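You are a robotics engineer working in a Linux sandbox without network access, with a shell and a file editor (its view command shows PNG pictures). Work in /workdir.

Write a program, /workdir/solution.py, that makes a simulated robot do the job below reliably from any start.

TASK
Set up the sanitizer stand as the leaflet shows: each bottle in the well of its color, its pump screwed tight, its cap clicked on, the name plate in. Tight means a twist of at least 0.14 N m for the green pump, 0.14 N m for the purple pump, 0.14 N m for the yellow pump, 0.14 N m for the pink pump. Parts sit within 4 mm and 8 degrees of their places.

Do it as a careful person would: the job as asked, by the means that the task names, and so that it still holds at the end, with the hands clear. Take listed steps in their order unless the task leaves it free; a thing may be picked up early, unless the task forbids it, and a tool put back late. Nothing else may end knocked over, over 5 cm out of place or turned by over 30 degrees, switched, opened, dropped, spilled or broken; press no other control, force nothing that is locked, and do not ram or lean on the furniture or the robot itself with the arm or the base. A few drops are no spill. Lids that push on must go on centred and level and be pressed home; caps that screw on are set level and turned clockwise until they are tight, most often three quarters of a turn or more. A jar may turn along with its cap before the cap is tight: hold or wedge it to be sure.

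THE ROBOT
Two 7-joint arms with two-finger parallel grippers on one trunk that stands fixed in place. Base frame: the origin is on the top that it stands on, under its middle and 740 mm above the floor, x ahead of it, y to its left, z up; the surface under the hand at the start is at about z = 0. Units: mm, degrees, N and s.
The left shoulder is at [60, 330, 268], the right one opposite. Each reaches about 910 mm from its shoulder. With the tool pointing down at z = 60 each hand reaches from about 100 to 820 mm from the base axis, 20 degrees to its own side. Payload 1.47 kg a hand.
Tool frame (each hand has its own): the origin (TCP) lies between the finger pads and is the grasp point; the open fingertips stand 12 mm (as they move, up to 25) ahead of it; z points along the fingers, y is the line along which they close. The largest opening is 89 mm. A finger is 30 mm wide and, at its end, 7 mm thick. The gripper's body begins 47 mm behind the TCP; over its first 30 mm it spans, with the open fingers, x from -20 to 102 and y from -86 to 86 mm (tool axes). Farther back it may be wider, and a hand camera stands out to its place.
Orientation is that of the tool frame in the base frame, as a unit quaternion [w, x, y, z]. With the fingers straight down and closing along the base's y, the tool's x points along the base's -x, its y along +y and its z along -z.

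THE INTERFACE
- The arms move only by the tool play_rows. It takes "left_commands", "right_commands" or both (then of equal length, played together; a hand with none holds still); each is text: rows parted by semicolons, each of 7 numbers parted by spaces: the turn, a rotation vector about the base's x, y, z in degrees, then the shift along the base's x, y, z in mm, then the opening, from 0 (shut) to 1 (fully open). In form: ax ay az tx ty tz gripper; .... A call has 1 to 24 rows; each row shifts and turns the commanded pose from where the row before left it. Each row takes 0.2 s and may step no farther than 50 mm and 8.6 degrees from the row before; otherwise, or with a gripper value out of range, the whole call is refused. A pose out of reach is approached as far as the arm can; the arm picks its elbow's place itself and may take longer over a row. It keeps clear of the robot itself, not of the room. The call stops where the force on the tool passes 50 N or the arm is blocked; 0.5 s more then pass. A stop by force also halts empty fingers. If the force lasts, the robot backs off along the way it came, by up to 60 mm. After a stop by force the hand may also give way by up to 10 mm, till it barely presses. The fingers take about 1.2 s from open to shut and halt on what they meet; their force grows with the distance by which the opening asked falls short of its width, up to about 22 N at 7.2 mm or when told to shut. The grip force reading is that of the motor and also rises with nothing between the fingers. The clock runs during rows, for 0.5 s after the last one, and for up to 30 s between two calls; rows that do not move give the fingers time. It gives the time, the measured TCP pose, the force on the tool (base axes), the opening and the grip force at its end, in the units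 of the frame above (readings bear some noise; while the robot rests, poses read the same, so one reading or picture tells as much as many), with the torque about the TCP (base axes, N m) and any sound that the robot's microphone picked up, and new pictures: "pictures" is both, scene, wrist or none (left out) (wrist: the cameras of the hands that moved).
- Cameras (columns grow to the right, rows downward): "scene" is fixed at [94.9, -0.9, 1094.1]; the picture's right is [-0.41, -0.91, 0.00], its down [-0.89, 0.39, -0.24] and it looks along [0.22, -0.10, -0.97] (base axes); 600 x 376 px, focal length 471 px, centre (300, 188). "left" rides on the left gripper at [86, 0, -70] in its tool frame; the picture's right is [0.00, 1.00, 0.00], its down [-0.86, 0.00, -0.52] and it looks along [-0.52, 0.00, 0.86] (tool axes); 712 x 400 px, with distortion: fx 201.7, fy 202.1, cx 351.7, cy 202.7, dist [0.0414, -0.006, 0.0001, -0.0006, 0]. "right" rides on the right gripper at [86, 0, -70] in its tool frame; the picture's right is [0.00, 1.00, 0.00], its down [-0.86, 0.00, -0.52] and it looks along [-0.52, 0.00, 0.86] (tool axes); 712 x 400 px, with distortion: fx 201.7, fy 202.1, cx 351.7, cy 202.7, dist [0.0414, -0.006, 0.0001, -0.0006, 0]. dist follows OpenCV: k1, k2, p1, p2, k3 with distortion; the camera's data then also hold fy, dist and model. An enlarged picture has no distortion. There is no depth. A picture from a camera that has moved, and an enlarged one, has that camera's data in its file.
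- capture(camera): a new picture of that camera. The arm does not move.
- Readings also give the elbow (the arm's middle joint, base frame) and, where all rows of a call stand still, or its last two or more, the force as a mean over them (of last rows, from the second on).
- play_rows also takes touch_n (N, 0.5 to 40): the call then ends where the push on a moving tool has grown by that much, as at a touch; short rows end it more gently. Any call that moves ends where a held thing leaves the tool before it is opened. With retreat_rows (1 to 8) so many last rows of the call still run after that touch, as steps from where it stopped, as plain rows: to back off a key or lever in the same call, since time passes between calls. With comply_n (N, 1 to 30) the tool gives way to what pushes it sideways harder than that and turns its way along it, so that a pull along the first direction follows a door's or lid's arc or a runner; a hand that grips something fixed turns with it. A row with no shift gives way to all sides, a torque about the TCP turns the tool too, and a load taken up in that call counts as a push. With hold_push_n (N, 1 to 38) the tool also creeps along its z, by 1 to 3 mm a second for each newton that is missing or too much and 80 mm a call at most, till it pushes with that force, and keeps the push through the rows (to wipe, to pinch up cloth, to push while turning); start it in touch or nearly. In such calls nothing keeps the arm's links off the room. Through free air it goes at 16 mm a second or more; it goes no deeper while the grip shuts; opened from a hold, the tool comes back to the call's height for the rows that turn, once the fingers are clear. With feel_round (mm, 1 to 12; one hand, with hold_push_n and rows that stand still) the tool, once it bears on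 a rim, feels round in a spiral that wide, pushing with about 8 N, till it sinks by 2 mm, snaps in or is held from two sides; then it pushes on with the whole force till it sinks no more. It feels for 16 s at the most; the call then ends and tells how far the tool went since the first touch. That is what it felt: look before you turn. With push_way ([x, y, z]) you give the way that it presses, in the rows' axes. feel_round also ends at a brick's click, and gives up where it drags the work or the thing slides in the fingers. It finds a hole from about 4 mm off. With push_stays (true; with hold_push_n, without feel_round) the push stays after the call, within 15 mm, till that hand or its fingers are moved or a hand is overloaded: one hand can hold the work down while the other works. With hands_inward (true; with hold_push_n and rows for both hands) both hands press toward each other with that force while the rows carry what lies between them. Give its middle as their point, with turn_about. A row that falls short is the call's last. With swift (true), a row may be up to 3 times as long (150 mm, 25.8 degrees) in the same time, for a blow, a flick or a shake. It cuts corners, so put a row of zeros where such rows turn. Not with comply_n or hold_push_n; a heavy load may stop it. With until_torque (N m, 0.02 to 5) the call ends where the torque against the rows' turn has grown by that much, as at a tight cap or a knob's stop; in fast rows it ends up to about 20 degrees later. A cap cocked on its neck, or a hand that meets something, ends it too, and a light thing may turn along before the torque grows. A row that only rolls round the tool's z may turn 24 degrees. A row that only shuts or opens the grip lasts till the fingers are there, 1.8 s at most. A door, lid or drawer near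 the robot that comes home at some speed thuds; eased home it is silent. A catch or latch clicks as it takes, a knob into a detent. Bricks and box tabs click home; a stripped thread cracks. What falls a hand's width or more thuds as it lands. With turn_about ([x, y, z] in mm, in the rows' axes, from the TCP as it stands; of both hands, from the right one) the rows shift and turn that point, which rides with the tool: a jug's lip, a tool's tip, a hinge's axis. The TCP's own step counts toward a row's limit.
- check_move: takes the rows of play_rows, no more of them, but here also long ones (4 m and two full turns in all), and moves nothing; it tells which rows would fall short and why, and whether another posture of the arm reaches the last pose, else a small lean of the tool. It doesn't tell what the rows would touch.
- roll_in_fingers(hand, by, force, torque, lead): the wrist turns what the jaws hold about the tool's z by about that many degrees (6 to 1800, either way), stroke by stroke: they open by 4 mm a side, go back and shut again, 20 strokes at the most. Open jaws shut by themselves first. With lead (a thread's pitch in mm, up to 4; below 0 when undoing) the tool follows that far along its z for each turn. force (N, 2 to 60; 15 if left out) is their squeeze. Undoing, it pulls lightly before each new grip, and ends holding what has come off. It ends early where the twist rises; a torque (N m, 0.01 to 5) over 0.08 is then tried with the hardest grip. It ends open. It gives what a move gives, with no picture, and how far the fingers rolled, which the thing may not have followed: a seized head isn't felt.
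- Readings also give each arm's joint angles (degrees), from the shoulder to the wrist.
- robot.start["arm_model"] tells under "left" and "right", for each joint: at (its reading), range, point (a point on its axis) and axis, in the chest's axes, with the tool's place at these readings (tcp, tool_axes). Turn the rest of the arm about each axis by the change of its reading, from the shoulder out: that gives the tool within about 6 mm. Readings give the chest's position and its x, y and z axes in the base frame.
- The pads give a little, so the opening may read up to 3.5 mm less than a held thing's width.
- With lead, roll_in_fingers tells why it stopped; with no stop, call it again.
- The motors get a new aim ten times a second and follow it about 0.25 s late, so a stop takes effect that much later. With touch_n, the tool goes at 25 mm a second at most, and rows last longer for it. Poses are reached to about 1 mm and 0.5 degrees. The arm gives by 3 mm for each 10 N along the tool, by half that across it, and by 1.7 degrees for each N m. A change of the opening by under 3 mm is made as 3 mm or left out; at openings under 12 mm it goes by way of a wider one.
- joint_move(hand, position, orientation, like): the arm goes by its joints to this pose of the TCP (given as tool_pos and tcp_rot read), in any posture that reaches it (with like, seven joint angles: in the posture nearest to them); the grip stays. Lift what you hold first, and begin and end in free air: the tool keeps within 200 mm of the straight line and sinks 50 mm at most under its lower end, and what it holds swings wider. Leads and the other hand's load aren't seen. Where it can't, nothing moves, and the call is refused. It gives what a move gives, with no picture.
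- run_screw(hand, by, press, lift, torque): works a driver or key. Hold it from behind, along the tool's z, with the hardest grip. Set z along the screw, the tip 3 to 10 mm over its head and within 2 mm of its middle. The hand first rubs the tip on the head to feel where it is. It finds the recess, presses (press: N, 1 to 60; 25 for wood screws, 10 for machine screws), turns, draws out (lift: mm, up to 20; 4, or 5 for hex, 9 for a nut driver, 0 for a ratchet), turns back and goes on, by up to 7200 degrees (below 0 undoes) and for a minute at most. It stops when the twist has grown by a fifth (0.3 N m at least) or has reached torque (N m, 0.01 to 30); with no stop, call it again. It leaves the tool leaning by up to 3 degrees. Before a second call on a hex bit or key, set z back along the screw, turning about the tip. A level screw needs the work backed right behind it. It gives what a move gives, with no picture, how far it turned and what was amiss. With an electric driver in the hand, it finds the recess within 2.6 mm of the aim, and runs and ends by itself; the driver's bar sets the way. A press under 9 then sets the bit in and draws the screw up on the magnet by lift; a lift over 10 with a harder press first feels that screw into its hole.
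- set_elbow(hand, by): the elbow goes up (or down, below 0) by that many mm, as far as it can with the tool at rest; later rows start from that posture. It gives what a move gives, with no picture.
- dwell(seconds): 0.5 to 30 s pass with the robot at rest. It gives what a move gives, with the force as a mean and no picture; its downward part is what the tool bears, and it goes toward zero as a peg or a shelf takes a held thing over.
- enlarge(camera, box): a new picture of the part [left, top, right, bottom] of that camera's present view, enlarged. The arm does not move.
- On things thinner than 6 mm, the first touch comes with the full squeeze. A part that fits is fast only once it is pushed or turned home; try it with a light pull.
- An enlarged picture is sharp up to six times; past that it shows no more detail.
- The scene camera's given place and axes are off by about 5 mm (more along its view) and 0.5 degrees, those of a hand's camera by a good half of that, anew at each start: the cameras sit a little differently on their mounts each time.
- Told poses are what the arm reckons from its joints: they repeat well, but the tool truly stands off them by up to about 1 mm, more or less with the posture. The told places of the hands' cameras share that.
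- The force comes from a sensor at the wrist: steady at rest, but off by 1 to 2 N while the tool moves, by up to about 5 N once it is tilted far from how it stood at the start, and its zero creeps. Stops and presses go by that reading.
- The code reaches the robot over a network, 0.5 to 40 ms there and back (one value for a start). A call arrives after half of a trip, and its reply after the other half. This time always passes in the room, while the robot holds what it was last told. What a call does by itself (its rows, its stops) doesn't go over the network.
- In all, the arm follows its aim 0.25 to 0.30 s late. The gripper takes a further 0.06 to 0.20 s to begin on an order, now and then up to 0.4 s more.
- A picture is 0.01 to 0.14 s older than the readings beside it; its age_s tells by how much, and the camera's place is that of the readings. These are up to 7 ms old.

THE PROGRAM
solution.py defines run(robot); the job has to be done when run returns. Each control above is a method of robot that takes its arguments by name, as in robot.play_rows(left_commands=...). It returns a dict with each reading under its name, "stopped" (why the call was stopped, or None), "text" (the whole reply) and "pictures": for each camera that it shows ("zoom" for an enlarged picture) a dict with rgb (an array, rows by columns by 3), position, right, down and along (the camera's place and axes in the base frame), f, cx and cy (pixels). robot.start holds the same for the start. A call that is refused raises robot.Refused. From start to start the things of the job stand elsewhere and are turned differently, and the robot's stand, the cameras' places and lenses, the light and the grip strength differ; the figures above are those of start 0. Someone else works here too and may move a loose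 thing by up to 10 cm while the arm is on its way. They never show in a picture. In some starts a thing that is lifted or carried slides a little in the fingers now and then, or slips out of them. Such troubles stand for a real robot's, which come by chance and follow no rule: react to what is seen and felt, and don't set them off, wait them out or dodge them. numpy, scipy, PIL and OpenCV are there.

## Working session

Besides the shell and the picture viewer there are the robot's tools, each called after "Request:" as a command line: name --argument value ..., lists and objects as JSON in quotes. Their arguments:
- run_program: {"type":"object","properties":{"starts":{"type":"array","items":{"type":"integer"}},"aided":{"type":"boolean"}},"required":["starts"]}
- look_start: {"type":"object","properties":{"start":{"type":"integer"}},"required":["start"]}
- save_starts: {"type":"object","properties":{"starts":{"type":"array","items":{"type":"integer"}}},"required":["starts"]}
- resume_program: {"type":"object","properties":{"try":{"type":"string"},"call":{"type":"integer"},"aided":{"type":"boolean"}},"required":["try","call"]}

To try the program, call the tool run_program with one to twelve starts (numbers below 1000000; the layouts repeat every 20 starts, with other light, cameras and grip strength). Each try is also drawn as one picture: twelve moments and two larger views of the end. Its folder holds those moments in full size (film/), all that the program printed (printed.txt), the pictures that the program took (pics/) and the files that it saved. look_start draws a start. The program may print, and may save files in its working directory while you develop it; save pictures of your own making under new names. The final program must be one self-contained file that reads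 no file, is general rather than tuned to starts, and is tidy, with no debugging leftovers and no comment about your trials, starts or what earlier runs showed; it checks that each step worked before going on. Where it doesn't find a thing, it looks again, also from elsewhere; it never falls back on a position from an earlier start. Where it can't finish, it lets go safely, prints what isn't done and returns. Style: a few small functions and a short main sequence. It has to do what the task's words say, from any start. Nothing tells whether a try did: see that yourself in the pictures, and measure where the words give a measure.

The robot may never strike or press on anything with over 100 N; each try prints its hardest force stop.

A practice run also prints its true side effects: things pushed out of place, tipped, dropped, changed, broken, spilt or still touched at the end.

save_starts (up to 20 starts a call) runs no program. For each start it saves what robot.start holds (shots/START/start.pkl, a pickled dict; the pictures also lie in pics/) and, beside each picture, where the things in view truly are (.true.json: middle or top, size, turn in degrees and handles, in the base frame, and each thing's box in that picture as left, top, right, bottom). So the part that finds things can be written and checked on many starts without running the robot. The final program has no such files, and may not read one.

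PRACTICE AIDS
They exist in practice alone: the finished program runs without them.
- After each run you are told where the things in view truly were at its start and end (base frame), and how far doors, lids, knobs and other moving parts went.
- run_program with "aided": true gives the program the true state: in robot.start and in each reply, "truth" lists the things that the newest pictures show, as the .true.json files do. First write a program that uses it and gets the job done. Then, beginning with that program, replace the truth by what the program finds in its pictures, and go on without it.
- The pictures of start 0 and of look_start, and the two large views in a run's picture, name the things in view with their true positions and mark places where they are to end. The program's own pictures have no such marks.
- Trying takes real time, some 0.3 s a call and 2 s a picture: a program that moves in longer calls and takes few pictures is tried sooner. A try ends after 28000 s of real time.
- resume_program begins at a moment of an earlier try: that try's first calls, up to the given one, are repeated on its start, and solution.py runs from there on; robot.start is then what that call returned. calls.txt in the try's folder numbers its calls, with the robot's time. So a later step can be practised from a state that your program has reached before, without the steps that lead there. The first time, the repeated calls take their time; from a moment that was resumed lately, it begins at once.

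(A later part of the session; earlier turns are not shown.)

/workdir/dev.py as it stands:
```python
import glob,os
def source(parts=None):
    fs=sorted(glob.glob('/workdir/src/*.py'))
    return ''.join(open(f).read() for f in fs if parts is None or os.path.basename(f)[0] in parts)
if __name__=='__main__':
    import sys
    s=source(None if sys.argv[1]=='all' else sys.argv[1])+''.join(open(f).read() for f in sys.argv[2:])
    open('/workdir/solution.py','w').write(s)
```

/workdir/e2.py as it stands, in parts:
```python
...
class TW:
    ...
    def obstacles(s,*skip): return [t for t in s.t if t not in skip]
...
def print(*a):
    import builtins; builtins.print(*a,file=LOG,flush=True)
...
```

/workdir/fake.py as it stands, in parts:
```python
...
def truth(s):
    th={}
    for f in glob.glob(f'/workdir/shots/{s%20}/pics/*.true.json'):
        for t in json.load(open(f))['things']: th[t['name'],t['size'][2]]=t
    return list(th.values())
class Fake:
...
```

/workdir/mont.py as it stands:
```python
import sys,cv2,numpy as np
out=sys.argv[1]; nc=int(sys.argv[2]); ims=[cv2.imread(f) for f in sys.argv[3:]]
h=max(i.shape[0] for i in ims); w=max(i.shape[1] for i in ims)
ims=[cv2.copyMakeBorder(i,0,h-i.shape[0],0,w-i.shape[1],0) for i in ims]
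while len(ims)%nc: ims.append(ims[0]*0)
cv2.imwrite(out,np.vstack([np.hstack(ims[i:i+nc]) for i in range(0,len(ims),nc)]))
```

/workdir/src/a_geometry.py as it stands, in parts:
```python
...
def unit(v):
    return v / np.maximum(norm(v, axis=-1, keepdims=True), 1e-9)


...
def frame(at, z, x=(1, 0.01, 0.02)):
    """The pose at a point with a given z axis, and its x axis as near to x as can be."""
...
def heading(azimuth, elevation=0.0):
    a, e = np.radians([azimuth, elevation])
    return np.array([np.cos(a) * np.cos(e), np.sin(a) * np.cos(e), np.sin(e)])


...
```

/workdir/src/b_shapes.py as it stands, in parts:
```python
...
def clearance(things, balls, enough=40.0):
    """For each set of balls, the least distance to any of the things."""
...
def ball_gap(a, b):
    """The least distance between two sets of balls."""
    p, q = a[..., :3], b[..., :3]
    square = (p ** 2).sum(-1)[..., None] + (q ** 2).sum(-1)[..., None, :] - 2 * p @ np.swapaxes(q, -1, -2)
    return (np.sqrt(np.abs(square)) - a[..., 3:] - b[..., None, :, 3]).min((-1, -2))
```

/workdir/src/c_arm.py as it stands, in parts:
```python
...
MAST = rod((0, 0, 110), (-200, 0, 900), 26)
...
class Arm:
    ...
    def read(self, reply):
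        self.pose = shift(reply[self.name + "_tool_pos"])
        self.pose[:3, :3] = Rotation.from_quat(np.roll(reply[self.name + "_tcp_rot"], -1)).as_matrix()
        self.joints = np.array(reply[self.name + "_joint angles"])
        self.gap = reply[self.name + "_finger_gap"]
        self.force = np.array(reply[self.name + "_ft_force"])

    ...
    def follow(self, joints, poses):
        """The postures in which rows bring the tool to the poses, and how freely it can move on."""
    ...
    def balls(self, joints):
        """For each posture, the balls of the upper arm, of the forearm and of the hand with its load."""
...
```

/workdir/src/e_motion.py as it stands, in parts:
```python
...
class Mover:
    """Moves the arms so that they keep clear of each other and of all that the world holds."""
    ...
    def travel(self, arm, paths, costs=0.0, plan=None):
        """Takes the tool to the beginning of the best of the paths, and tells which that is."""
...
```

```bash
cd /workdir && cat src/c_arm.py src/e_motion.py && cat fake.py e2.py /tmp/t1.py
```

```text
# ---------------------------------------------------------------- the robot's shape and joints

OPEN = 88.8
CAMERA = frame((86, 0, -70), (-0.517, 0, 0.856), Y)
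MAST = rod((0, 0, 110), (-200, 0, 900), 26)
# The links of the right arm, stretched upward: (joint, from, to, radius), from the shoulder.
LINKS = [(0, (0, 0, -230), (0, 0, 0), 48), (0, (0, 0, 0), (0, 90, 0), 52),
         (1, (0, 95, 0), (0, 95, 115), 46), (1, (0, 95, 115), (0, 0, 115), 48),
         (1, (0, 0, 115), (0, 0, 210), 50), (2, (0, 0, 210), (52, 0, 293), 50),
         (3, (52, 0, 293), (52, -90, 293), 48), (3, (52, -90, 293), (-25, -85, 370), 44),
         (3, (-25, -85, 370), (-25, 0, 370), 46), (3, (-25, 0, 370), (-25, 0, 500), 46),
         (4, (-25, 0, 490), (-25, -60, 560), 40), (4, (-25, -60, 560), (-25, -55, 635), 42),
         (5, (-25, -55, 635), (-25, 40, 635), 44), (5, (-25, 40, 635), (-101, 0, 635), 44),
         (5, (-101, 0, 635), (-101, 0, 715), 43)]


def fingertip(gap):
    """How far the fingertips stand ahead of the TCP: they swing on links of 55 mm."""
    return np.sqrt(55 ** 2 - (gap / 2 - 8.5) ** 2) - 29.7


@lru_cache(maxsize=None)
def hand_balls(gap):
    tip, y = fingertip(gap), gap / 2
    knuckle = (0, y + 42 - 0.08 * gap, tip - 72 - 0.1 * gap)
    half = [rod((x, y + 3.5, tip - 3.5), (x, y + 3.5, tip - 36), 3.5) for x in (-12, 12)]
    half += [rod((-6, y + 3.5, tip - 3.5), (6, y + 3.5, tip - 3.5), 3.5),
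             rod((0, y + 7, tip - 14), (0, y + 7, tip - 38), 7),
             rod((-8, y + 11, tip - 46), (8, y + 11, tip - 46), 7),
             rod((0, y + 17, tip - 54), knuckle, 8), rod(knuckle, (0, 45, -85), 8),
             rod((0, 0, -85), (0, 27, -85), 27), rod((0, 0, -125), (0, 16, -125), 36),
             rod((-44, 10, -92), (-44, 10, -110), 14), rod((0, 42, -165), (0, 42, -165), 12)]
    half += [rod((x, 5, -57), (x, 42, -57), 10) for x in (-11, 11)]
    half = np.vstack(half)
    return np.vstack([half, half * [1, -1, 1, 1], rod((40, 0, -122), (80, 0, -92), 8),
                      rod((93, 0, -81), (93, 0, -81), 20)])


class Arm:
    """One arm: its kinematics, its last readings and what it holds."""

    def __init__(self, name, start):
        model = start["arm_model"][name]
        self.name, self.side = name, 1 if name == "left" else -1
        self.zero, self.limits = np.array(model["at"]), np.array(model["range"]).T
        self.axes = unit(np.array(model["axis"]))
        self.points = np.array(model["point"]) + start["chest position"]
        self.flange = frame(np.add(model["tcp"], start["chest position"]),
                            model["tool_axes"][2], model["tool_axes"][0])
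        upright, mirror = self.links(np.zeros((1, 7)))[0], [1, -self.side, 1, 1]
        self.link_balls = [(joint, placed_balls(inv(upright[joint]) @ shift(self.points[0]),
                                                rod(a, b, radius) * mirror))
                           for joint, a, b, radius in LINKS]
        self.held, self.hold = None, None
        self.read(start)

    def read(self, reply):
        self.pose = shift(reply[self.name + "_tool_pos"])
        self.pose[:3, :3] = Rotation.from_quat(np.roll(reply[self.name + "_tcp_rot"], -1)).as_matrix()
        self.joints = np.array(reply[self.name + "_joint angles"])
        self.gap = reply[self.name + "_finger_gap"]
        self.force = np.array(reply[self.name + "_ft_force"])

    def links(self, joints):
        """For each posture, how each link has moved since the start."""
        turn = np.radians(joints - self.zero)[..., None, None]
        cross = np.cross(np.eye(3), self.axes[:, None])
        steps = np.tile(np.eye(4), (len(joints), 7, 1, 1))
        steps[..., :3, :3] += np.sin(turn) * cross + (1 - np.cos(turn)) * (cross @ cross)
        steps[..., :3, 3] = self.points - np.einsum("njab,jb->nja", steps[..., :3, :3], self.points)
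        for joint in range(1, 7):
            steps[:, joint] = steps[:, joint - 1] @ steps[:, joint]
        return steps

    def jacobian(self, joints):
        """Tool poses, their turn and shift (in 5 mm) for a degree of each joint, and the same
        for the elbow's height."""
        links = self.links(joints)
        tool = links[:, 6] @ self.flange
        axes = np.einsum("njab,jb->nja", links[..., :3, :3], self.axes)
        points = np.einsum("njab,jb->nja", links[..., :3, :3], self.points) + links[..., :3, 3]
        sweep = np.radians(np.cross(axes, tool[:, None, :3, 3] - points)) / 5
        rise = np.radians(np.cross(axes, points[:, 3:4] - points))[..., 2] * (np.arange(7) < 3)
        return tool, np.swapaxes(np.concatenate([axes, sweep], -1), 1, 2), points[:, 3, 2], rise

    def follow(self, joints, poses):
        """The postures in which rows bring the tool to the poses, and how freely it can move on."""
        for _ in range(2):
            tool, jacobian, _, _ = self.jacobian(joints)
            error = difference(tool, poses) / [1, 1, 1, 5, 5, 5]
            joints = joints + np.clip(least_motion(jacobian, error), -40, 40)
        to_limit = np.minimum(joints - self.limits[0], self.limits[1] - joints).min(1)
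        stiffness = np.trace(inv(jacobian @ np.swapaxes(jacobian, 1, 2) + 1e-6 * np.eye(6)), 0, 1, 2)
        ease = np.minimum(to_limit - 7, 150 / np.sqrt(stiffness) - 18)
        return joints, np.where(norm(error, axis=1) < 6, ease, -1)

    def lift_elbow(self, joints, rise, steps=10):
        """The postures that raising the elbow passes, and whether it ends where it should."""
        tool, _, height, _ = self.jacobian(joints)
        goal, passed, sure = height + rise, [], np.ones(len(joints), bool)
        for _ in range(steps):
            now, jacobian, height, slope = self.jacobian(joints)
            slope = slope - least_motion(jacobian, np.einsum("nij,nj->ni", jacobian, slope))
            steep = norm(slope, axis=1)
            sure &= steep > 0.15
            joints = (joints + unit(slope) * np.clip((goal - height) / (steep + 1e-6), -8, 8)[:, None]
                      + least_motion(jacobian, difference(now, tool) / [1, 1, 1, 5, 5, 5]))
            passed.append(joints)
        return passed, (rise == 0) | sure & (np.abs(goal - height) < 2)

    def balls(self, joints):
        """For each posture, the balls of the upper arm, of the forearm and of the hand with its load."""
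        links = self.links(joints)
        upper, fore = (np.concatenate([placed_balls(links[:, joint], balls)
                                       for joint, balls in self.link_balls if joint in part], 1)
                       for part in ((0, 1), (2, 3, 4, 5)))
        hand = hand_balls(round(self.gap))
        if self.held:
            hand = np.vstack([hand, placed_balls(self.hold, BALLS[self.held.kind])])
        return upper, fore, placed_balls(links[:, 6] @ self.flange, hand)

    def coordinates(self, poses):
        """Poses as distance, azimuth and height from the shoulder, the tool's lean and its roll."""
        x, y, z = (poses[:, :3, 3] - self.points[0]).T
        lean = unit(np.cross(-Z, poses[:, :3, 2])) * angle(-Z, poses[:, :3, 2])[:, None]
        side = Rotation.from_rotvec(-lean, degrees=True).apply(poses[:, :3, 0].copy())
        return np.column_stack([np.hypot(x, y), np.degrees(np.arctan2(y, x)), z, lean[:, :2],
                                np.degrees(np.arctan2(side[:, 1], side[:, 0]))])

    def poses(self, coordinates):
        """The converse of coordinates."""
        distance, azimuth, z, lean_x, lean_y, roll = coordinates.T
        turn = (Rotation.from_rotvec(np.column_stack([lean_x, lean_y, 0 * z]), degrees=True)
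                * Rotation.from_rotvec(roll[:, None] * Z, degrees=True))
        poses, azimuth = np.tile(np.eye(4), (len(z), 1, 1)), np.radians(azimuth)
        poses[:, :3, :3] = turn.as_matrix() * [1, -1, -1]
        poses[:, :3, 3] = np.column_stack([distance * np.cos(azimuth), distance * np.sin(azimuth), z])
        return shift(self.points[0]) @ poses


def least_motion(jacobian, change):
    square = jacobian @ np.swapaxes(jacobian, 1, 2) + 1e-4 * np.eye(6)
    return (np.linalg.solve(square, change[..., None]) * jacobian).sum(1)


# ---------------------------------------------------------------- moving

ELBOW_PLAY = 4.5
Plan = namedtuple("Plan", "cost choice knots rises tightness")


class Setback(Exception):
    """A step that did not work and may be tried again."""


class Mover:
    """Moves the arms so that they keep clear of each other and of all that the world holds."""

    def __init__(self, robot, world):
        self.robot, self.world = robot, world
        self.arms = [Arm(name, robot.start) for name in ("left", "right")]
        self.opening = {arm: arm.gap / OPEN for arm in self.arms}
        self.rng = np.random.default_rng(0)

    def other(self, arm):
        return self.arms[arm is self.arms[0]]

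    def call(self, control, **arguments):
        try:
            reply = getattr(self.robot, control)(**arguments)
        except self.robot.Refused as refusal:
            raise Setback(f"{control} was refused: {refusal}") from None
        for arm in self.arms:
            arm.read(reply)
        return reply

    def room(self, arm, joints, with_hand=True):
        """For each posture, how far the arm is from coming too near to anything."""
        other = self.other(arm)
        robot = np.vstack([MAST] + [b[0] for b in other.balls(other.joints[None])])
        robot = robot[robot[:, 3] > 6]
        upper, fore, hand = arm.balls(joints)
        things = self.world.obstacles(arm.held, other.held)
        links, bulk = np.concatenate([upper[:, 5:], fore], 1), hand[:, hand[0, :, 3] > 6]
        gaps = [clearance(things, links, 70) - 12, ball_gap(links, robot) - 25, ball_gap(bulk, robot) - 25,
                ball_gap(bulk, upper) - 8, ball_gap(fore[:, -12:], upper) - 10,
                ball_gap(bulk, fore[:, :-13]) - 5]
        if with_hand:
            gaps.append(clearance(things, hand, 70) - 15)
        return np.min(gaps, 0)

    def propose(self, arm, goals, daring):
        """Ways to the goals: four knots each, and how far the elbow rises at each knot."""
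        count, here = len(goals), arm.coordinates(arm.pose[None])
        way = arm.coordinates(goals) - here
        way[:, 5] = way[:, 5] % 360 - 360 * (np.arange(count) % 2)
        knots = here + way[:, None] * np.linspace(0, 1, 4)[:, None]
        bold = daring * self.rng.uniform(0, 1, (count, 1, 1))
        detour = self.rng.normal(0, [90, 35, 60, 20, 20, 30], (count, 2, 6))
        detour[:, :, 2] = np.abs(detour[:, :1, 2]) * 1.5
        knots[:, 1:3] += bold * detour
        rises = self.rng.choice([-110, -60, -30, -12, 12, 30, 60, 110], (count, 4))
        return knots, rises * (self.rng.uniform(0, 1, (count, 4)) < 0.55 * np.sqrt(daring))

    def rehearse(self, arm, knots, rises):
        """The postures along each way, and the least freedom to move that they leave."""
        joints, ease, passed = np.tile(arm.joints, (len(knots), 1)), np.full(len(knots), 40.0), []
        slack = max(0, 1 - arm.follow(joints[:1], arm.pose[None])[1][0])
        steps = int(np.abs(np.diff(knots, axis=1) / [40, 7, 40, 12, 12, 16]).max()) + 1
        for knot in range(4):
            some = np.flatnonzero(rises[:, knot] * (ease > 0))
            if len(some):
                stages, sure = arm.lift_elbow(joints[some], rises[some, knot])
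                ease[some[~sure]] = -1
                for stage in stages[1::2]:
                    joints[some] = stage
                    passed.append(joints.copy())
            for point in np.linspace(knots[:, knot], knots[:, min(knot + 1, 3)], steps + 1 if knot < 3 else 1):
                live = np.flatnonzero(ease > 0)
                if len(live):
                    joints[live], now = arm.follow(joints[live], arm.poses(point[live]))
                    ease[live] = np.minimum(ease[live], now + slack)
                passed.append(joints.copy())
        return np.stack(passed, 1), ease

    def room_to_work(self, arm, joints, paths):
        """The least room that the arm has as it follows each path of tool poses."""
        room, joints = np.full(len(joints), 40.0), joints.copy()
        for step in range(paths.shape[1]):
            live = np.flatnonzero(room > 0)
            if len(live):
                joints[live], ease = arm.follow(joints[live], paths[live, step])
                room[live] = np.min([room[live], ease, self.room(arm, joints[live], step == 0)], 0)
        return room

    def plan(self, arm, paths, costs=0.0, efforts=(0, 0.3, 1, 1)):
        """The best way to the beginning of one of the paths, such that the arm can follow it."""
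        paths, costs, best = np.asarray(paths), np.zeros(len(paths)) + costs, None
        floor = min(0, self.room(arm, arm.joints[None])[0] - 1)
        for daring in efforts:
            choices = np.repeat(np.arange(len(paths)), 2 * (max(1, 200 // len(paths)) if daring else 1))
            knots, rises = self.propose(arm, paths[choices, 0], daring)
            passed, ease = self.rehearse(arm, knots, rises)
            live = np.flatnonzero(ease > 0)
            room = self.room_to_work(arm, passed[live, -1], paths[choices[live]])
            live, tight = live[room > 0], 30 / (room[room > 0] + 2)
            cost = (costs[choices[live]] + tight + 10 / (ease[live] + 2) + (rises[live] != 0).sum(1) / 4
                    + norm(np.diff(passed[live], axis=1), axis=2).sum(1) / 200)
            for rank in np.argsort(cost)[:40]:
                if best and cost[rank] > best.cost:
                    break
                i = live[rank]
                spare = self.room(arm, passed[i]).min() - floor
                if spare > 0 and not (best and cost[rank] + 4 / (spare + 2) > best.cost):
                    best = Plan(cost[rank] + 4 / (spare + 2), choices[i], knots[i], rises[i], tight[rank])
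                    if spare > 15:
                        break
            if best and best.tightness < 2 + 3 * daring and costs[best.choice] < costs.min() + 1 + 3 * daring:
                break
        return best

    def travel(self, arm, paths, costs=0.0, plan=None):
        """Takes the tool to the beginning of the best of the paths, and tells which that is."""
        for _ in range(5):
            plan = plan or self.plan(arm, paths, costs)
            if not plan:
                break
            if self.carry_out(arm, plan):
                return plan.choice
            plan = None
        raise Setback(f"the {arm.name} arm has no free way")

    def carry_out(self, arm, plan):
        """Plays a plan. Gives up where the elbow does not go as rehearsed."""
        way = []
        for knot, rise in enumerate(plan.rises):
            if rise:
                self.sweep(arm, way)
                way, expected = [], arm.lift_elbow(arm.joints[None], np.array([rise]))[0][-1]
                self.call("set_elbow", hand=arm.name, by=float(rise + np.sign(rise) * ELBOW_PLAY))
                if np.abs(arm.joints - expected).max() > 6:
                    return False
            way += list(arm.poses(np.linspace(plan.knots[knot], plan.knots[min(knot + 1, 3)], 150)))
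        self.sweep(arm, way)
        return True

    def sweep(self, arm, way):
        """Plays a closely spaced way of tool poses, in the longest rows that are allowed."""
        poses = [arm.pose]
        for pose, following in zip(way, way[1:]):
            step = inv(poses[-1]) @ following
            if norm(step[:3, 3]) > 40 or np.trace(step) < 2 + 2 * np.cos(np.radians(8.4)):
                poses.append(pose)
        steps = [difference(a, b) for a, b in zip(poses, poses[1:] + way[-1:])]
        if len(steps) > 1 or steps and norm(steps[0]) > 1:
            stopped = self.play(arm, steps)["stopped"]
            if stopped:
                raise Setback(stopped)

    def play(self, arm, steps, **options):
        for done in range(0, len(steps), 24):
            rows = [" ".join(f"{v:.3f}" for v in (*step, self.opening[arm])) for step in steps[done:done + 24]]
            reply = self.call("play_rows", **{arm.name + "_commands": "; ".join(rows)}, **options)
            if reply["stopped"]:
                break
        return reply

    def glide(self, arm, pose, pace=25.0, **options):
        """Moves the tool straight to a pose, by pace mm a row. Tells why it stopped short, if it did."""
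        change = difference(arm.pose, pose)
        count = int(max(norm(change[:3]) / 7, norm(change[3:]) / pace)) + 1
        return self.play(arm, [change / count] * count, **options)["stopped"]

    def grip(self, arm, gap):
        self.opening[arm] = min(gap / OPEN, 1)
        self.play(arm, np.zeros((2, 6)))


# kinematic stand-in for the robot, for offline planner tests
import sys,glob,json,pickle,time; sys.path.insert(0,'/workdir')
import numpy as np
def truth(s):
    th={}
    for f in glob.glob(f'/workdir/shots/{s%20}/pics/*.true.json'):
        for t in json.load(open(f))['things']: th[t['name'],t['size'][2]]=t
    return list(th.values())
class Fake:
    class Refused(Exception): pass
    def __init__(s,n,G):
        s.G=G; s.start=pickle.load(open(f'/workdir/shots/{n}/start.pkl','rb')); s.start['truth']=truth(n); s.arms={h:G['Arm'](h,s.start) for h in('left','right')}; s.t=0; s.n=0
    def reply(s):
        r={'stopped':None,'t':s.t,'text':''}; s.n+=1
        for h,a in s.arms.items():
            r[h+'_tool_pos']=a.pose[:3,3].copy(); r[h+'_tcp_rot']=np.roll(s.G['Rotation'].from_matrix(a.pose[:3,:3]).as_quat(),1); r[h+'_joint angles']=a.joints.copy(); r[h+'_finger_gap']=a.gap; r[h+'_ft_force']=[0,0,0]; r[h+'_ft_torque']=[0,0,0]
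        return r
    def play_rows(s,left_commands=None,right_commands=None,**k):
        a=s.arms['left' if left_commands else 'right']
        for row in (left_commands or right_commands).split(';'):
            v=np.array(row.split(),float); assert np.linalg.norm(v[:3])<=8.6 or np.linalg.norm(v[3:6])<1e-6, v
            assert np.linalg.norm(v[3:6])<=50
            a.pose=s.G['moved'](a.pose,v[:6]); q,e=a.follow(a.joints[None],a.pose[None]); a.joints=q[0]; a.gap=v[6]*88.8; s.t+=.2
            if e[0]<-3: print('EASE',e,q)
        s.t+=.5; return s.reply()
    def set_elbow(s,hand,by):
        a=s.arms[hand]; a.joints=a.lift_elbow(a.joints[None],np.array([by-np.sign(by)*4.5]))[0][-1][0]; s.t+=1.2; return s.reply()
import pickle,time
np.set_printoptions(precision=1,suppress=True,linewidth=200)
class TW:
    def __init__(s,truth):
        s.t=[Thing('wall',None,np.eye(4)),Thing('robot',None,np.eye(4))]; s.by={}
        st=[t for t in truth if t['name']=='sanitizer stand'][0]
        lf=[t for t in truth if 'leaflet' in t['name']]; c=lf[0]['centre'] if lf else [633,95,0]
        s.wall=c[1]-630 if c[1]!=-78 else -685
        s.t+=[Thing('wall',None,frame((0,s.wall,0),Y)),Thing('wall',None,frame((c[0]+90,0,0),-X,Y)),Thing('wall',None,frame((-330,0,0),X,Y)),
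              Thing('leaflet',None,frame((c[0]-96,c[1],0),heading(180,36),-Y))]
        for t in truth:
            n=t['name'].split(); P=shift([*t['centre'][:2],t['foot_top_z'][0]])@spin(Z*t['yaw'])
            col={'aloe':'green','lavender':'purple','lemon':'yellow','rose':'pink'}.get(n[0],n[0]); col=col if col in COLOURS else None
            k=n[-1]
            if k=='tray' and t['size'][2]>50: k='rack'
            if k=='stand': P=P@shift([0,9,0])
            if k in('bottle','cap','plate','tray','rack','stand'): s.t.append(Thing(k,col,P)); s.by[k,col]=s.t[-1]
    def obstacles(s,*skip): return [t for t in s.t if t not in skip]
def snap(robot,m,arm,box=None):
    r=robot.capture(camera=arm.name) if box is None else robot.enlarge(camera=arm.name,box=[int(b) for b in box])
    p=dict(list(r['pictures'].values())[0]); p.update(arm=arm.name,pose=arm.pose.copy(),gap=arm.gap,box=box,truth=r.get('truth'),joints={a.name:a.joints for a in m.arms}); return p
LOG=open('log.txt','w')
def print(*a):
    import builtins; builtins.print(*a,file=LOG,flush=True)
_call=Mover.call
def call(self,control,**k):
    arm=[a for a in self.arms if k.get('hand')==a.name or a.name+'_commands' in k]
    if not arm: return _call(self,control,**k)
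    arm=arm[0]; q0=arm.joints.copy(); t0=getattr(self,'t',0)
    r=_call(self,control,**k); self.t=r['t']
    if control=='joint_move': print('  jm',arm.name,q0,'->',np.array(k['like']),'err',arm.joints-k['like'],'dt %.1f'%(r['t']-t0),'max %.0f'%np.abs(arm.joints-q0).max(),r['stopped'] or '')
    return r
Mover.call=call
def extra(r): return ' | '.join(l for l in r['text'].split('\n') if not l.startswith(('chest','left_','right_')))
from fake import *
import dev; exec(dev.source('abce')); _p=print; exec(open('e2.py').read()); print=_p
for s in(16,2):
    r=Fake(s,globals()); w=TW(r.start['truth']); m=Mover(r,w); arm=m.arms[1]; rng=np.random.default_rng(0)
    m.travel(m.arms[0],[[frame((250,560,380),-Z,heading(a))] for a in range(0,360,45)])
    pts=[(183,-219),(209,-281),(300,200),(384,-288),(88,114),(200,-400),(126,-200),(480,-380),(300,50),(200,-300)]
    for p in pts:
        a=rng.uniform(0,360); z=unit(-Z+rng.normal(0,.2,3)); t0=time.time(); t=r.t; n=r.n
        paths=[[frame((*p,h),z,heading(a+k)) for h in np.linspace(230,40,6)] for k in(0,180)]
        try: i=m.travel(arm,paths); print(p,i,arm.joints,'room',m.room_to_work(arm,arm.joints[None],np.array(paths)[[i]]),'%.1f s cpu %.1f sim'%(time.time()-t0,r.t-t),r.n-n)
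        except Setback as e: print(p,e,int(a),z,time.time()-t0)
```

```bash
cd /workdir && sed -i '1i import sys; sys.path.insert(0,"/workdir")' /tmp/t1.py && time python3 /tmp/t1.py
```

```text
(183, -219) the right arm has no free way 229 [-0.   0.1 -1. ] 0.43683457374572754
(209, -281) the right arm has no free way 292 [ 0.1  0.3 -0.9] 0.4183199405670166
(300, 200) 0 [  60.8   34.7    1.5   67.1    8.4   91.1 -133.9] room [15.5] 0.1 s cpu 2.3 sim 1
(384, -288) the right arm has no free way 308 [-0.  -0.2 -1. ] 0.44443655014038086
(88, 114) 0 [ 74.7  -8.7   9.  127.4   7.9  56.  128.9] room [1.] 0.5 s cpu 7.2 sim 2
(200, -400) the right arm has no free way 10 [ 0.3 -0.1 -1. ] 0.4919090270996094
(126, -200) the right arm has no free way 221 [ 0.  -0.1 -1. ] 0.4261312484741211
(480, -380) the right arm has no free way 246 [ 0.  -0.2 -1. ] 0.48249053955078125
(300, 50) 0 [ 69.1  -7.9  -9.1 126.7  -6.9  55.7  14.8] room [15.6] 0.1 s cpu 3.1 sim 1
(200, -300) the right arm has no free way 174 [-0.   0.2 -1. ] 0.5145864486694336
(183, -219) the right arm has no free way 229 [-0.   0.1 -1. ] 0.4598705768585205
(209, -281) the right arm has no free way 292 [ 0.1  0.3 -0.9] 0.44470977783203125
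(300, 200) 0 [  67.    35.    -8.2   66.9   13.4   91.8 -136.8] room [15.3] 0.1 s cpu 2.3 sim 1
(384, -288) 0 [ 29.1 -24.6 -12.6 139.3 -17.1  71.5  75. ] room [12.9] 0.5 s cpu 7.4 sim 2
(88, 114) 0 [ 58.5  -9.4  24.5 127.3  11.   56.4 126.4] room [5.4] 0.6 s cpu 3.3 sim 1
(200, -400) the right arm has no free way 10 [ 0.3 -0.1 -1. ] 0.5203397274017334
(126, -200) the right arm has no free way 221 [ 0.  -0.1 -1. ] 0.42824792861938477
(480, -380) 0 [ 16.  -11.3 -16.6 129.2 -16.4  60.1 121.4] room [16.6] 0.1 s cpu 4.3 sim 1
(300, 50) 0 [ 53.8  -7.8   5.6 126.7  -4.4  55.5  12.9] room [15.7] 0.1 s cpu 4.5 sim 1
(200, -300) the right arm has no free way 174 [-0.   0.2 -1. ] 0.47515010833740234
real	0m8.122s
user	0m8.187s
sys	0m0.146s
```

View /workdir/start0/pics/000_scene.png

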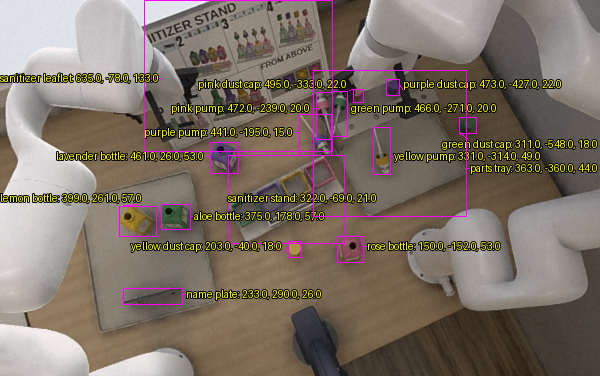

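```bash
cd /workdir && cat > /tmp/t2.py <<'E'
import sys; sys.path.insert(0,"/workdir")
from fake import *
import dev; exec(dev.source('abce')); _p=print; exec(open('e2.py').read()); print=_p
def allik(arm,pose,n=600,seed=0):
    rng=np.random.default_rng(seed); q=rng.uniform(arm.limits[0],arm.limits[1],(n,7))
    for _ in range(30):
        q,e=arm.follow(q,np.tile(pose,(n,1,1))); q=(q+180)%360-180; q=np.where(q<arm.limits[0]-20,q+360,q); q=np.clip(q,*arm.limits)
    q,e=arm.follow(q,np.tile(pose,(n,1,1)))
    return q[e>0],e[e>0]
def gaps(self,arm,joints):
        other = self.other(arm)
        robot = np.vstack([MAST] + [b[0] for b in other.balls(other.joints[None])])
        robot = robot[robot[:, 3] > 6]
        upper, fore, hand = arm.balls(joints)
        things = self.world.obstacles(arm.held, other.held)
        links, bulk = np.concatenate([upper[:, 5:], fore], 1), hand[:, hand[0, :, 3] > 6]
        return np.array([clearance(things, links, 70) - 12, ball_gap(links, robot) - 25, ball_gap(bulk, robot) - 25,
                ball_gap(bulk, upper) - 8, ball_gap(fore[:, -12:], upper) - 10,
                ball_gap(bulk, fore[:, :-13]) - 5,clearance(things, hand, 70) - 15]).T
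if __name__=='__main__':
  for s in(16,):
    r=Fake(s,globals()); w=TW(r.start['truth']); m=Mover(r,w); arm=m.arms[1]; rng=np.random.default_rng(0)
    print(arm.limits,arm.joints,w.wall)
    m.travel(m.arms[0],[[frame((250,560,380),-Z,heading(a))] for a in range(0,360,45)])
    pts=[(183,-219),(209,-281),(300,200),(384,-288),(88,114),(200,-400),(126,-200),(480,-380),(300,50),(200,-300)]
    for p in pts:
        a=rng.uniform(0,360); z=unit(-Z+rng.normal(0,.2,3))
        for h in(230,130,40):
          for k in(0,180):
            q,e=allik(arm,frame((*p,h),z,heading(a+k)))
            if len(q):
                g=gaps(m,arm,q); i=g[:,:6].min(1).argmax(); print(p,h,k,len(q),q[i],int(e[i]),g[i])
            else: print(p,h,k,'none')
E
python3 /tmp/t2.py
```

```text
[[-175. -116. -175.   -3. -175.  -95. -175.]
 [ 175.  118.  175.  181.  175.  178.  175.]] [  46.5  -21.   -10.7  120.6   -3.8   80.  -142.9] -485.0
(183, -219) 230 0 203 [ 147.1   47.7 -147.3  150.6 -148.6  -77.5  -67.7] 10 [ 15.5 104.5 185.8  -1.   96.2  50.4  55. ]
(183, -219) 230 180 225 [ 129.7   58.4 -142.   152.8 -142.6  -86.3   96.6] 1 [ 33.6  35.6 185.8  51.4  96.2  29.3  55. ]
(183, -219) 130 0 91 [  11.   -25.7   11.9  159.  -162.4  -46.3  -39.5] 5 [  7.1 151.9 169.7  -2.5  40.7  87.9  55. ]
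(183, -219) 130 180 108 [ 129.4   54.  -129.7  165.6 -130.9  -69.8   90.6] 8 [ 33.8  41.8 169.7  43.9  52.9  66.   55. ]
(183, -219) 40 0 85 [ 118.    41.6 -108.8  173.5 -111.1  -51.  -104.9] 0 [ 48.7  83.8 157.4  -3.   32.9  83.1   3.2]
(183, -219) 40 180 94 [ 124.6   29.8 -115.2  171.6 -119.7  -40.5   83.6] 2 [ 39.9 136.9 157.4  44.4  39.8  93.4   3.2]
(209, -281) 230 0 206 [ 138.1   84.7 -165.2  165.5   32.6  105.4   31.3] 2 [ 24.   52.  287.8   4.2  75.8  86.3  55. ]
(209, -281) 230 180 193 [ 143.7   83.5 -167.5  166.    30.5  102.5 -144.4] 0 [ 18.5  78.3 237.7   4.2  75.9  86.7  55. ]
(209, -281) 130 0 88 [  86.9   56.4 -129.3  172.2 -126.7  -79.1  157.4] 1 [ -0.3 104.8 272.8   7.4  31.2  42.9  49.1]
(209, -281) 130 180 112 [ -14.2  -27.6   -5.1  164.2 -157.6  -46.6   31.1] 9 [ -1.  145.2 221.3   7.4  28.3  78.7  49.1]
(209, -281) 40 0 22 [ 108.6    9.9 -143.1  174.  -129.2  -30.6  162.6] 0 [-12.4 225.2 260.8   7.5  24.3  99.2  -9.1]
(209, -281) 40 180 40 [ 117.2    8.7 -151.1  173.5 -131.4  -29.4  -14.6] 0 [-19.  229.5 207.9   7.5  24.8  99.8  -9.1]
(300, 200) 230 0 448 [  73.6   36.   -18.7   66.6   18.9   92.9 -139.8] 14 [ 58.  144.7 105.2 356.6 303.9  92.4  55. ]
(300, 200) 230 180 447 [ 70.6  35.4 -14.   66.8  16.4  92.3  41.6] 15 [ 58.  143.  148.6 377.1 304.6  92.4  55. ]
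(300, 200) 130 0 351 [  60.1   37.6    2.7   78.9    7.9   76.5 -135.6] 20 [ 58.  134.9  97.7 388.  299.9 101.7  55. ]
(300, 200) 130 180 360 [ 97.8  52.6 -58.1  76.1  47.9  90.3  23.4] 20 [ 58.   63.2 143.6 389.  289.2 102.   41.9]
(300, 200) 40 0 272 [ -89.7  -52.7  139.1   80.9   41.3   75.5 -154.9] 13 [ 58.   79.3 131.7 387.1 286.9 109.9 -32.3]
(300, 200) 40 180 269 [ 81.5  47.9 -27.   81.9  30.3  70.8  30.6] 21 [ 58.  112.9 158.  419.1 289.5 109.8 -32.3]
(384, -288) 230 0 265 [-48.3 -43.4  52.5 139.   21.6  73.3  38.7] 29 [ 58.   82.1 394.9 141.1 146.6 105.4  55. ]
(384, -288) 230 180 230 [ -19.8  -28.5   30.6  139.9    2.3   68.9 -123.1] 29 [ 58.  146.1 344.  162.9 188.5 103.1  55. ]
(384, -288) 130 0 259 [-43.6 -28.4  57.6 149.9  15.3  51.7  50.3] 19 [ 58.  145.4 374.1 150.9 111.1 111.   21.5]
(384, -288) 130 180 252 [  74.2   30.5  -73.5  120.8 -159.   -54.6   40.1] 9 [ 58.  153.6 322.7 201.6 209.   72.1  21.5]
(384, -288) 40 0 247 [  61.1   35.8  -57.   123.9 -153.3  -42.2 -141.8] 14 [ 58.  137.4 361.2 201.5 206.5  83.2 -21.5]
(384, -288) 40 180 239 [  56.5   32.6  -50.1  123.2 -160.2  -40.8   45.2] 7 [ 58.  140.  313.2 201.5 207.   85.1 -21.5]
(88, 114) 230 0 236 [ 124.7   30.   -60.7   92.6 -145.6  -70.9  -73.7] 17 [ 39.8  47.1  24.9 255.7 245.8  62.7  55. ]
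(88, 114) 230 180 266 [ -67.9  -23.5  139.9   91.3 -157.3  -67.2  115.9] 10 [ 58.   76.9 -20.8 247.7 246.   67.   55. ]
(88, 114) 130 0 230 [ -55.7  -37.1  120.   103.5 -135.1  -59.9  -84.2] 21 [ 58.   17.7  13.5 229.9 206.1  82.3  26.9]
(88, 114) 130 180 222 [ 129.8   44.2  -70.6  105.  -125.7  -65.4   88.8] 22 [ 33.3 -10.9 -16.  259.8 235.8  75.2  26.9]
(88, 114) 40 0 287 [-149.   -20.9 -129.   138.2  -25.2   25.4  151.1] 14 [ 13.8  28.2   5.4 302.5 226.  141.9   4.1]
(88, 114) 40 180 283 [-142.7  -18.3 -134.8  138.6  -18.4   24.2  -33.8] 13 [ 19.4  21.7   5.4 322.6 227.7 139.7   4.1]
(200, -400) 230 0 117 [ -10.1 -101.3   -7.5  173.   -12.3   90.6  -23.4] 0 [ 22.5 118.  315.2  24.3  54.9 121.7  -5.3]
(200, -400) 230 180 102 [ -12.9 -101.    -6.3  173.2  -10.2   90.1  154.1] 0 [ 20.5 113.5 315.2   6.   54.9 115.2  -5.3]
(200, -400) 130 0 25 [ -6.8 -48.3  -6.5 170.2 165.9 -41.1 165.8] 2 [  7.1 130.8 302.4  15.    1.4  87.6  -5.3]
(200, -400) 130 180 35 [ -3.4 -48.7  -7.6 170.4 163.6 -41.7 -10.2] 3 [ -0.5 134.1 302.4   8.9   1.3  86.2  -5.3]
(200, -400) 40 0 none
(200, -400) 40 180 none
(126, -200) 230 0 212 [ 151.4  110.7 -145.7  154.2   35.4  128.4  123.4] 0 [ 12.   31.6 116.1  13.1 102.7  77.7  55. ]
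(126, -200) 230 180 221 [ 152.   110.4 -145.6  154.3   35.4  128.1  -56.1] 0 [ 11.6  33.3 116.1  51.7 102.6  78.2  55. ]
(126, -200) 130 0 124 [118.  -25.3 -36.8 156.6 159.4 -53.2  57.3] 8 [  7.   61.3 101.3   3.4  60.8  76.7  55. ]
(126, -200) 130 180 113 [ -83.1   20.4  158.8  155.8  167.5  -50.9 -135.4] 0 [ 20.3  65.8 101.3  28.2  40.1  76.3  55. ]
(126, -200) 40 0 59 [ 150.8   52.1 -102.8  167.8 -119.7  -53.3  -51.2] 6 [12.4 45.6 92.2  3.3 60.7 82.7  7.4]
(126, -200) 40 180 63 [ 149.    61.5 -101.5  169.  -114.4  -61.2  123. ] 4 [13.8 22.9 92.2 41.9 56.5 74.6  7.4]
(480, -380) 230 0 307 [  89.4   54.5 -110.1  126.6   43.4   74.1   73.9] 30 [ 58.  103.7 491.4 277.1 221.1  99.8   1.7]
(480, -380) 230 180 280 [-65.8 -22.5  58.5 129.6  10.1  58.9 -79.8] 19 [ 58.  179.3 491.4 198.6 173.4 113.3  50. ]
(480, -380) 130 0 321 [ 87.3  49.5 -95.2 135.1  48.4  56.8  75.3] 26 [ 58.  118.6 472.7 280.7 192.9 108.3   1.7]
(480, -380) 130 180 291 [ -92.9  -50.9   84.6  134.9   49.7   57.8 -105.6] 27 [ 58.  115.7 472.7 198.7 103.3 107.7  50. ]
(480, -380) 40 0 303 [ 59.3  21.7 -59.3 141.2  17.1  26.3 100.7] 14 [ 58.  154.5 467.  280.8 194.6 120.7   1.7]
(480, -380) 40 180 289 [-100.5  -60.7   99.2  135.8   67.9   53.5 -113.1] 27 [ 58.  114.7 467.  223.1  90.1 109.    5.9]
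(300, 50) 230 0 268 [ 51.1  -7.9   8.2 126.8  -3.9  55.5  12.5] 27 [ 58.  172.  147.7 321.3 248.2 123.4  55. ]
(300, 50) 230 180 247 [  60.4   -7.8   -0.7  126.7   -5.4   55.6 -166.3] 1 [ 58.  183.4 147.7 271.9 249.3 122.8  55. ]
(300, 50) 130 0 281 [-82.6  -0.8 141.7 135.4  -6.2  38.5  15.1] 17 [ 58.  164.4 157.8 271.7 168.6 124.1  55. ]
(300, 50) 130 180 264 [  62.     0.6   -2.8  135.3   -6.9   38.5 -164.4] 3 [ 58.  164.9 157.8 275.1 230.3 123.8  55. ]
(300, 50) 40 0 309 [-71.9 -19.7 133.5 137.6  22.7  24.9  -5.2] 14 [ 58.  129.  182.1 278.3 130.5 131.  -21.4]
(300, 50) 40 180 262 [   1.8   24.1   55.   135.2  -46.7   32.9 -135.1] 16 [ 58.  155.2 160.2 238.8 151.7 115.1 -21.4]
(200, -300) 230 0 210 [ 108.3   47.  -146.8  152.6 -149.7  -82.7  -52.7] 5 [ -8.3  90.8 277.   -9.2  87.2  38.9  55. ]
(200, -300) 230 180 228 [  68.5  110.6 -151.5  153.5   32.3  145.3  -93.9] 0 [ 58.   55.8 282.6  37.4  87.2  40.5  55. ]
(200, -300) 130 0 99 [ 103.9   39.1 -135.5  164.3 -140.9  -63.5  -59.8] 9 [ -8.5 126.6 266.6 -21.6  43.1  72.4  55. ]
(200, -300) 130 180 95 [ -17.2  -23.1    2.3  160.1 -163.5  -49.6  158.1] 4 [  7.2 151.8 267.   20.4  38.5  79.5  55. ]
(200, -300) 40 0 75 [  82.4   21.6 -110.8  170.  -128.7  -39.5  -73. ] 1 [ -5.6 179.2 258.2 -21.9  45.2 101.    2.4]
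(200, -300) 40 180 69 [  75.5   35.1 -105.   172.5 -118.   -50.2   94.6] 1 [  0.9 147.9 258.2  28.5  36.3  89.6   1.1]
```

```bash
cd /workdir && cat > /tmp/t3.py <<'E'
import sys; sys.path.insert(0,"/workdir")
from fake import *
for s in range(20):
    T=truth(s); lf=[t for t in T if 'leaflet' in t['name']]; st=[t for t in T if t['name']=='sanitizer stand'][0]
    rk=[t for t in T if 'tray' in t['name'] and t['size'][2]>50]
    f=lambda k:' '.join('%d,%d%s'%(t['centre'][0],t['centre'][1],'^%d'%t['foot_top_z'][1] if k=='pump' and t['foot_top_z'][1]>40 else '') for t in T if t['name'].endswith(k))
    print(s,'W',int(lf[0]['centre'][1]-630) if lf else None,'S',st['centre'][:2],'R',rk[0]['centre'][:2] if rk else None,'|P',f('pump'),'|C',f('cap'),'|B',f('bottle'),'|N',f('plate'))
E
python3 /tmp/t3.py
```

```text
0 W -708 S [322.0, -69.0] R [363.0, -360.0] |P 466,-271 441,-195 331,-314^106 472,-239^43 |C 311,-548 473,-427 203,-40 495,-333 |B 375,178 461,26 399,261 150,-152 |N 233,290
1 W -585 S [318.0, 35.0] R [363.0, -260.0] |P 295,-348 297,-284 372,-385 475,-266 |C 480,-181 237,-173 159,-80 448,-77 |B 496,455 187,24 472,362 164,207 |N 253,350
2 W None S [315.0, 112.0] R [363.0, -210.0] |P 437,-103 449,-192 453,-303 400,1^70 |C 322,-424 133,-134 126,-235 486,2 |B 444,119 290,504 440,426 154,263 |N 226,417
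3 W -585 S [313.0, 50.0] R [363.0, -260.0] |P 447,-250 284,-225 269,-342 336,-359 |C 202,-47 508,-431 493,21 444,-78 |B 453,147 292,264 425,422 130,31 |N 229,363
4 W -535 S [309.0, 96.0] R None |P 283,-165^66 454,-295^51 458,-448 265,-29 |C 211,-125 154,-194 488,7 416,-231 |B 436,77 490,399 352,442 137,83 |N 253,400
5 W -585 S [265.0, 64.0] R [313.0, -260.0] |P 217,-303 219,-289^49 367,-391^62 420,-210 |C 400,-289 177,-213 86,-225 301,-349 |B 427,119 85,133 415,443 263,286 |N 182,382
6 W -635 S [341.0, 9.0] R [363.0, -310.0] |P 514,-129 484,-414 268,-349 310,-532 |C 481,-333 137,-191 214,-32 248,-535 |B 349,215 492,229 102,167 460,322 |N 253,300
7 W -635 S [321.0, -19.0] R [331.0, -337.0] |P 425,-210^43 188,78^62 226,-437 473,6^62 |C 210,-251 460,-355 419,-266 290,-383 |B 456,238 287,345 453,103 |N 231,310
8 W -535 S [338.0, 95.0] R [363.0, -210.0] |P 280,-181 434,-361^114 470,-290 494,6^59 |C 206,99 476,-193 276,-380 278,-303 |B 175,190 335,355 438,190 471,375 |N 232,406
9 W -835 S [332.0, -192.0] R None |P 343,-715 185,-615 356,-454 491,-585 |C 142,-406 449,-494 226,-345 232,-131 |B 155,-96 294,87 454,104 447,-209 |N 253,100
10 W -535 S [338.0, 95.0] R [363.0, -210.0] |P 248,-45 449,19^59 345,-251 449,-103 |C 473,-9 458,-311 224,59 92,-65 |B 459,409 391,312 307,309 160,232 |N 232,413
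11 W -685 S [288.0, -55.0] R [313.0, -360.0] |P 383,-114^59 238,-444 228,-301 422,-440 |C 215,-362 478,-557 187,32 454,-161 |B 427,-88 248,255 110,238 409,38 |N 184,250
12 W -535 S [310.0, 107.0] R [313.0, -210.0] |P 211,-206 458,9 444,-329 321,-134 |C 104,-19 408,-229 406,38 104,-111 |B 140,98 197,220 414,478 257,531 |N 178,429
13 W -585 S [330.0, 52.0] R [349.0, -249.0] |P 334,-288^114 500,-505 296,-227 463,-222 |C 450,112 242,-342 467,-19 195,-62 |B 411,360 334,273 430,435 202,137 |N 230,339
14 W -585 S [334.0, 54.0] R [363.0, -260.0] |P 301,-294 246,-192^43 425,-181 327,-285 |C 483,8 480,-256 479,79 202,29 |B 331,284 335,451 488,349 192,156 |N 248,351
15 W -535 S [314.0, 107.0] R [363.0, -210.0] |P 230,-285^81 229,10 500,-43 349,-244 |C 438,-437 480,-132 258,-96 250,-295 |B 148,434 494,418 467,344 328,394 |N 253,400
16 W -485 S [287.0, 162.0] R [304.0, -183.0] |P 241,-119 183,-219 209,-281^43 289,-50 |C 410,-198 384,-288 399,-102 88,114 |B 427,261 219,569 399,363 416,86 |N 178,461
17 W -685 S [304.0, -57.0] R [292.0, -362.0] |P 429,-264 496,-86^106 328,-489^136 244,-55^68 |C 194,-366 415,-370 298,-573 274,-305 |B 81,226 418,57 407,351 439,-43 |N 203,250
18 W -635 S [329.0, -8.0] R [363.0, -310.0] |P 501,-318 393,-160 289,-242 234,-240^42 |C 437,33 236,-298 170,-122 321,-322 |B 447,363 186,98 344,371 182,6 |N 228,327
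19 W -635 S [338.0, -5.0] R [363.0, -310.0] |P 335,-284^42 506,-315 208,-101^62 458,-441^63 |C 123,-174 465,-111 459,-214 218,-63 |B 337,361 187,17 457,30 121,214 |N 253,300
```

```bash
cd /workdir && python3 mont.py v/m.png 2 shots/{16,9,13,2}/pics/000_{left,right}.png && cat xlib.py rect.py e3.py | head -120
```

```text
import cv2, pickle, time, numpy as np
from scipy.spatial.transform import Rotation as Rot
def unit(v):
    v=np.asarray(v,float); return v/np.linalg.norm(v)
def quat(R):
    return [float(x) for x in np.roll(Rot.from_matrix(R).as_quat(),1)]
def frame(z,x):
    z=unit(z); x=np.asarray(x,float); x=unit(x-z*(x@z)); return np.column_stack([x,np.cross(z,x),z])
CAM_R=np.column_stack([[0,1,0],[-0.856,0,-0.517],[-0.517,0,0.856]]); CAM_P=np.array([86.,0,-70])
def cam_pose(eye,target,down):
    z=unit(np.subtract(target,eye)); d=np.asarray(down,float); d=unit(d-z*(d@z))
    R=np.column_stack([np.cross(d,z),d,z])@CAM_R.T
    R=Rot.from_matrix(R).as_matrix()
    return np.asarray(eye,float)-R@CAM_P,R
class X:
    def __init__(s,robot):
        s.r=robot; s.last=robot.start; s.g={'left':1.,'right':1.}; s.shots={}
    def call(s,name,show=True,**k):
        t=time.time()
        try: r=getattr(s.r,name)(**k)
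        except s.r.Refused as e:
            print('REFUSED',name,e); return None
        if 'left_tool_pos' in r: s.last=r
        h=k.get('hand') or ('left' if 'left_commands' in k else 'right')
        if show:
            L=[l for l in r['text'].split('\n') if not l.startswith(('chest','left_' if h=='right' else 'right_'))]
            print(f'[{name} {time.time()-t:.1f}s]',' | '.join(L).replace(h+'_',''))
        return r
    def pose(s,h):
        return np.array(s.last[h+'_tool_pos'],float),Rot.from_quat(np.roll(s.last[h+'_tcp_rot'],-1)).as_matrix()
    def jm(s,h,p,R,**k):
        return s.call('joint_move',hand=h,position=[float(x) for x in p],orientation=quat(R),**k)
    def rows(s,h,rows,**k):
        return s.call('play_rows',**{h+'_commands':'; '.join(' '.join(f'{v:.3f}' for v in r) for r in rows)},**k)
    def go(s,h,p,R=None,step=30,g=None,**k):
        p0,R0=s.pose(h)
        if g is not None: s.g[h]=g
        w=np.zeros(3) if R is None else np.degrees(Rot.from_matrix(R@R0.T).as_rotvec()); d=np.asarray(p)-p0
        n=int(max(1,np.ceil(np.linalg.norm(w)/8),np.ceil(np.linalg.norm(d)/step)))
        rows=[[*(w/n),*(d/n),s.g[h]]]*n
        for i in range(0,n,24): r=s.rows(h,rows[i:i+24],**k)
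        return r
    def grip(s,h,g,**k):
        s.g[h]=g; return s.rows(h,[[0]*6+[g]]*2,**k)
    def shot(s,name,cam,box=None):
        r=s.call('capture',False,camera=cam) if box is None else s.call('enlarge',False,camera=cam,box=[int(b) for b in box])
        if r is None: return
        p=dict(list(r['pictures'].values())[0]); p['poses']={h:s.pose(h) for h in('left','right')}; p['truth']=r.get('truth'); p['cam']=cam;p['box']=box
        p['gap']={h:s.last[h+'_finger_gap'] for h in('left','right')}
        pickle.dump(p,open(name+'.pkl','wb')); cv2.imwrite(name+'.png',p['rgb'][:,:,::-1]); return p
def project(p,P):
    q=(np.atleast_2d(P)-p['position'])@np.array([p['right'],p['down'],p['along']]).T
    x=q[:,:2]/q[:,2:]; r2=(x**2).sum(1,keepdims=True)
    if p.get('dist') is not None: x=x*(1+p['dist'][0]*r2+p['dist'][1]*r2**2)
    return x*[p['f'],p.get('fy',p['f'])]+[p['cx'],p['cy']]
def ray(p,uv):
    uv=np.atleast_2d(uv).astype(float)
    K=np.array([[p['f'],0,p['cx']],[0,p.get('fy',p['f']),p['cy']],[0,0,1]])
    x=cv2.undistortPoints(uv[:,None],K,np.array(p.get('dist',[0]*5),float))[:,0]
    return np.c_[x,np.ones(len(x))]@np.array([p['right'],p['down'],p['along']])
from xlib import *
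def rectify(p,o,a,b,ar,br,s=4,grid=10):
    A,B=np.meshgrid(np.arange(ar[0],ar[1],1/s),np.arange(br[0],br[1],1/s))
    uv=project(p,np.asarray(o)+A.reshape(-1,1)*a+B.reshape(-1,1)*b).reshape(*A.shape,2).astype(np.float32)
    im=cv2.remap(p['rgb'][:,:,::-1].copy(),uv[...,0],uv[...,1],cv2.INTER_CUBIC)
    ov=im.copy()
    for x in range(int(np.ceil(ar[0]/grid))*grid,ar[1],grid):
        u=int((x-ar[0])*s); cv2.line(ov,(u,0),(u,9999),(255,255,0) if x else (0,0,255),1)
    for y in range(int(np.ceil(br[0]/grid))*grid,br[1],grid):
        u=int((y-br[0])*s); cv2.line(ov,(0,u),(9999,u),(255,255,0) if y else (0,0,255),1)
    im=cv2.addWeighted(im,.7,ov,.3,0)
    for x in range(int(np.ceil(ar[0]/grid))*grid,ar[1],grid): cv2.putText(im,str(x),(int((x-ar[0])*s)-8,10),0,.33,(0,0,255),1)
    for y in range(int(np.ceil(br[0]/grid))*grid,br[1],grid): cv2.putText(im,str(y),(0,int((y-br[0])*s)+3),0,.33,(0,0,255),1)
    return im
def L(f): return pickle.load(open(f,'rb'))
def run(robot):
    t0=time.time(); w=TW(robot.start['truth']); m=Mover(robot,w); shots=[]
    print('init',time.time()-t0,len(m.arms[0].postures))
    def go(arm,poses):
        t0=time.time(); q,c=m.postures(arm,[[p] for p in poses],arm.gap)
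        c=np.where(m.room(arm,q,arm.gap)>0,c,np.inf); i=c.argmin()
        if not np.isfinite(c[i]): print('none',poses[0][:3,3]); return False
        t1=time.time()
        try: m.travel(arm,q[i])
        except Setback as e: print(e); return False
        print(arm.name,poses[i][:3,3],q[i],arm.joints-q[i],difference(poses[i],arm.pose),round(c[i],1),'%.1f %.1f'%(t1-t0,time.time()-t1)); return True
    rest=lambda arm:[frame((x,arm.side*y,480),-Z,-X) for x in(250,330) for y in (330,400)]
    for arm in m.arms: m.grip(arm,0)
    go(m.arms[1],rest(m.arms[1]))
    for arm in m.arms:
        for x,y,tilt in [(480,100,31),(480,300,31),(480,500,31),(140,600,0),(170,400,-8),(130,200,-8),(130,0,-8)]:
            cam=frame((x,y*arm.side,400),heading(0,-90+31-tilt if tilt>0 else -90+31+tilt),Y)
            if go(arm,[cam@inv(CAMERA)]):
                for b in ([178,20,534,220],[178,150,534,350],None): shots.append(snap(robot,m,arm,b))
        go(arm,rest(arm))
    pickle.dump(shots,open('shots.pkl','wb'))
```

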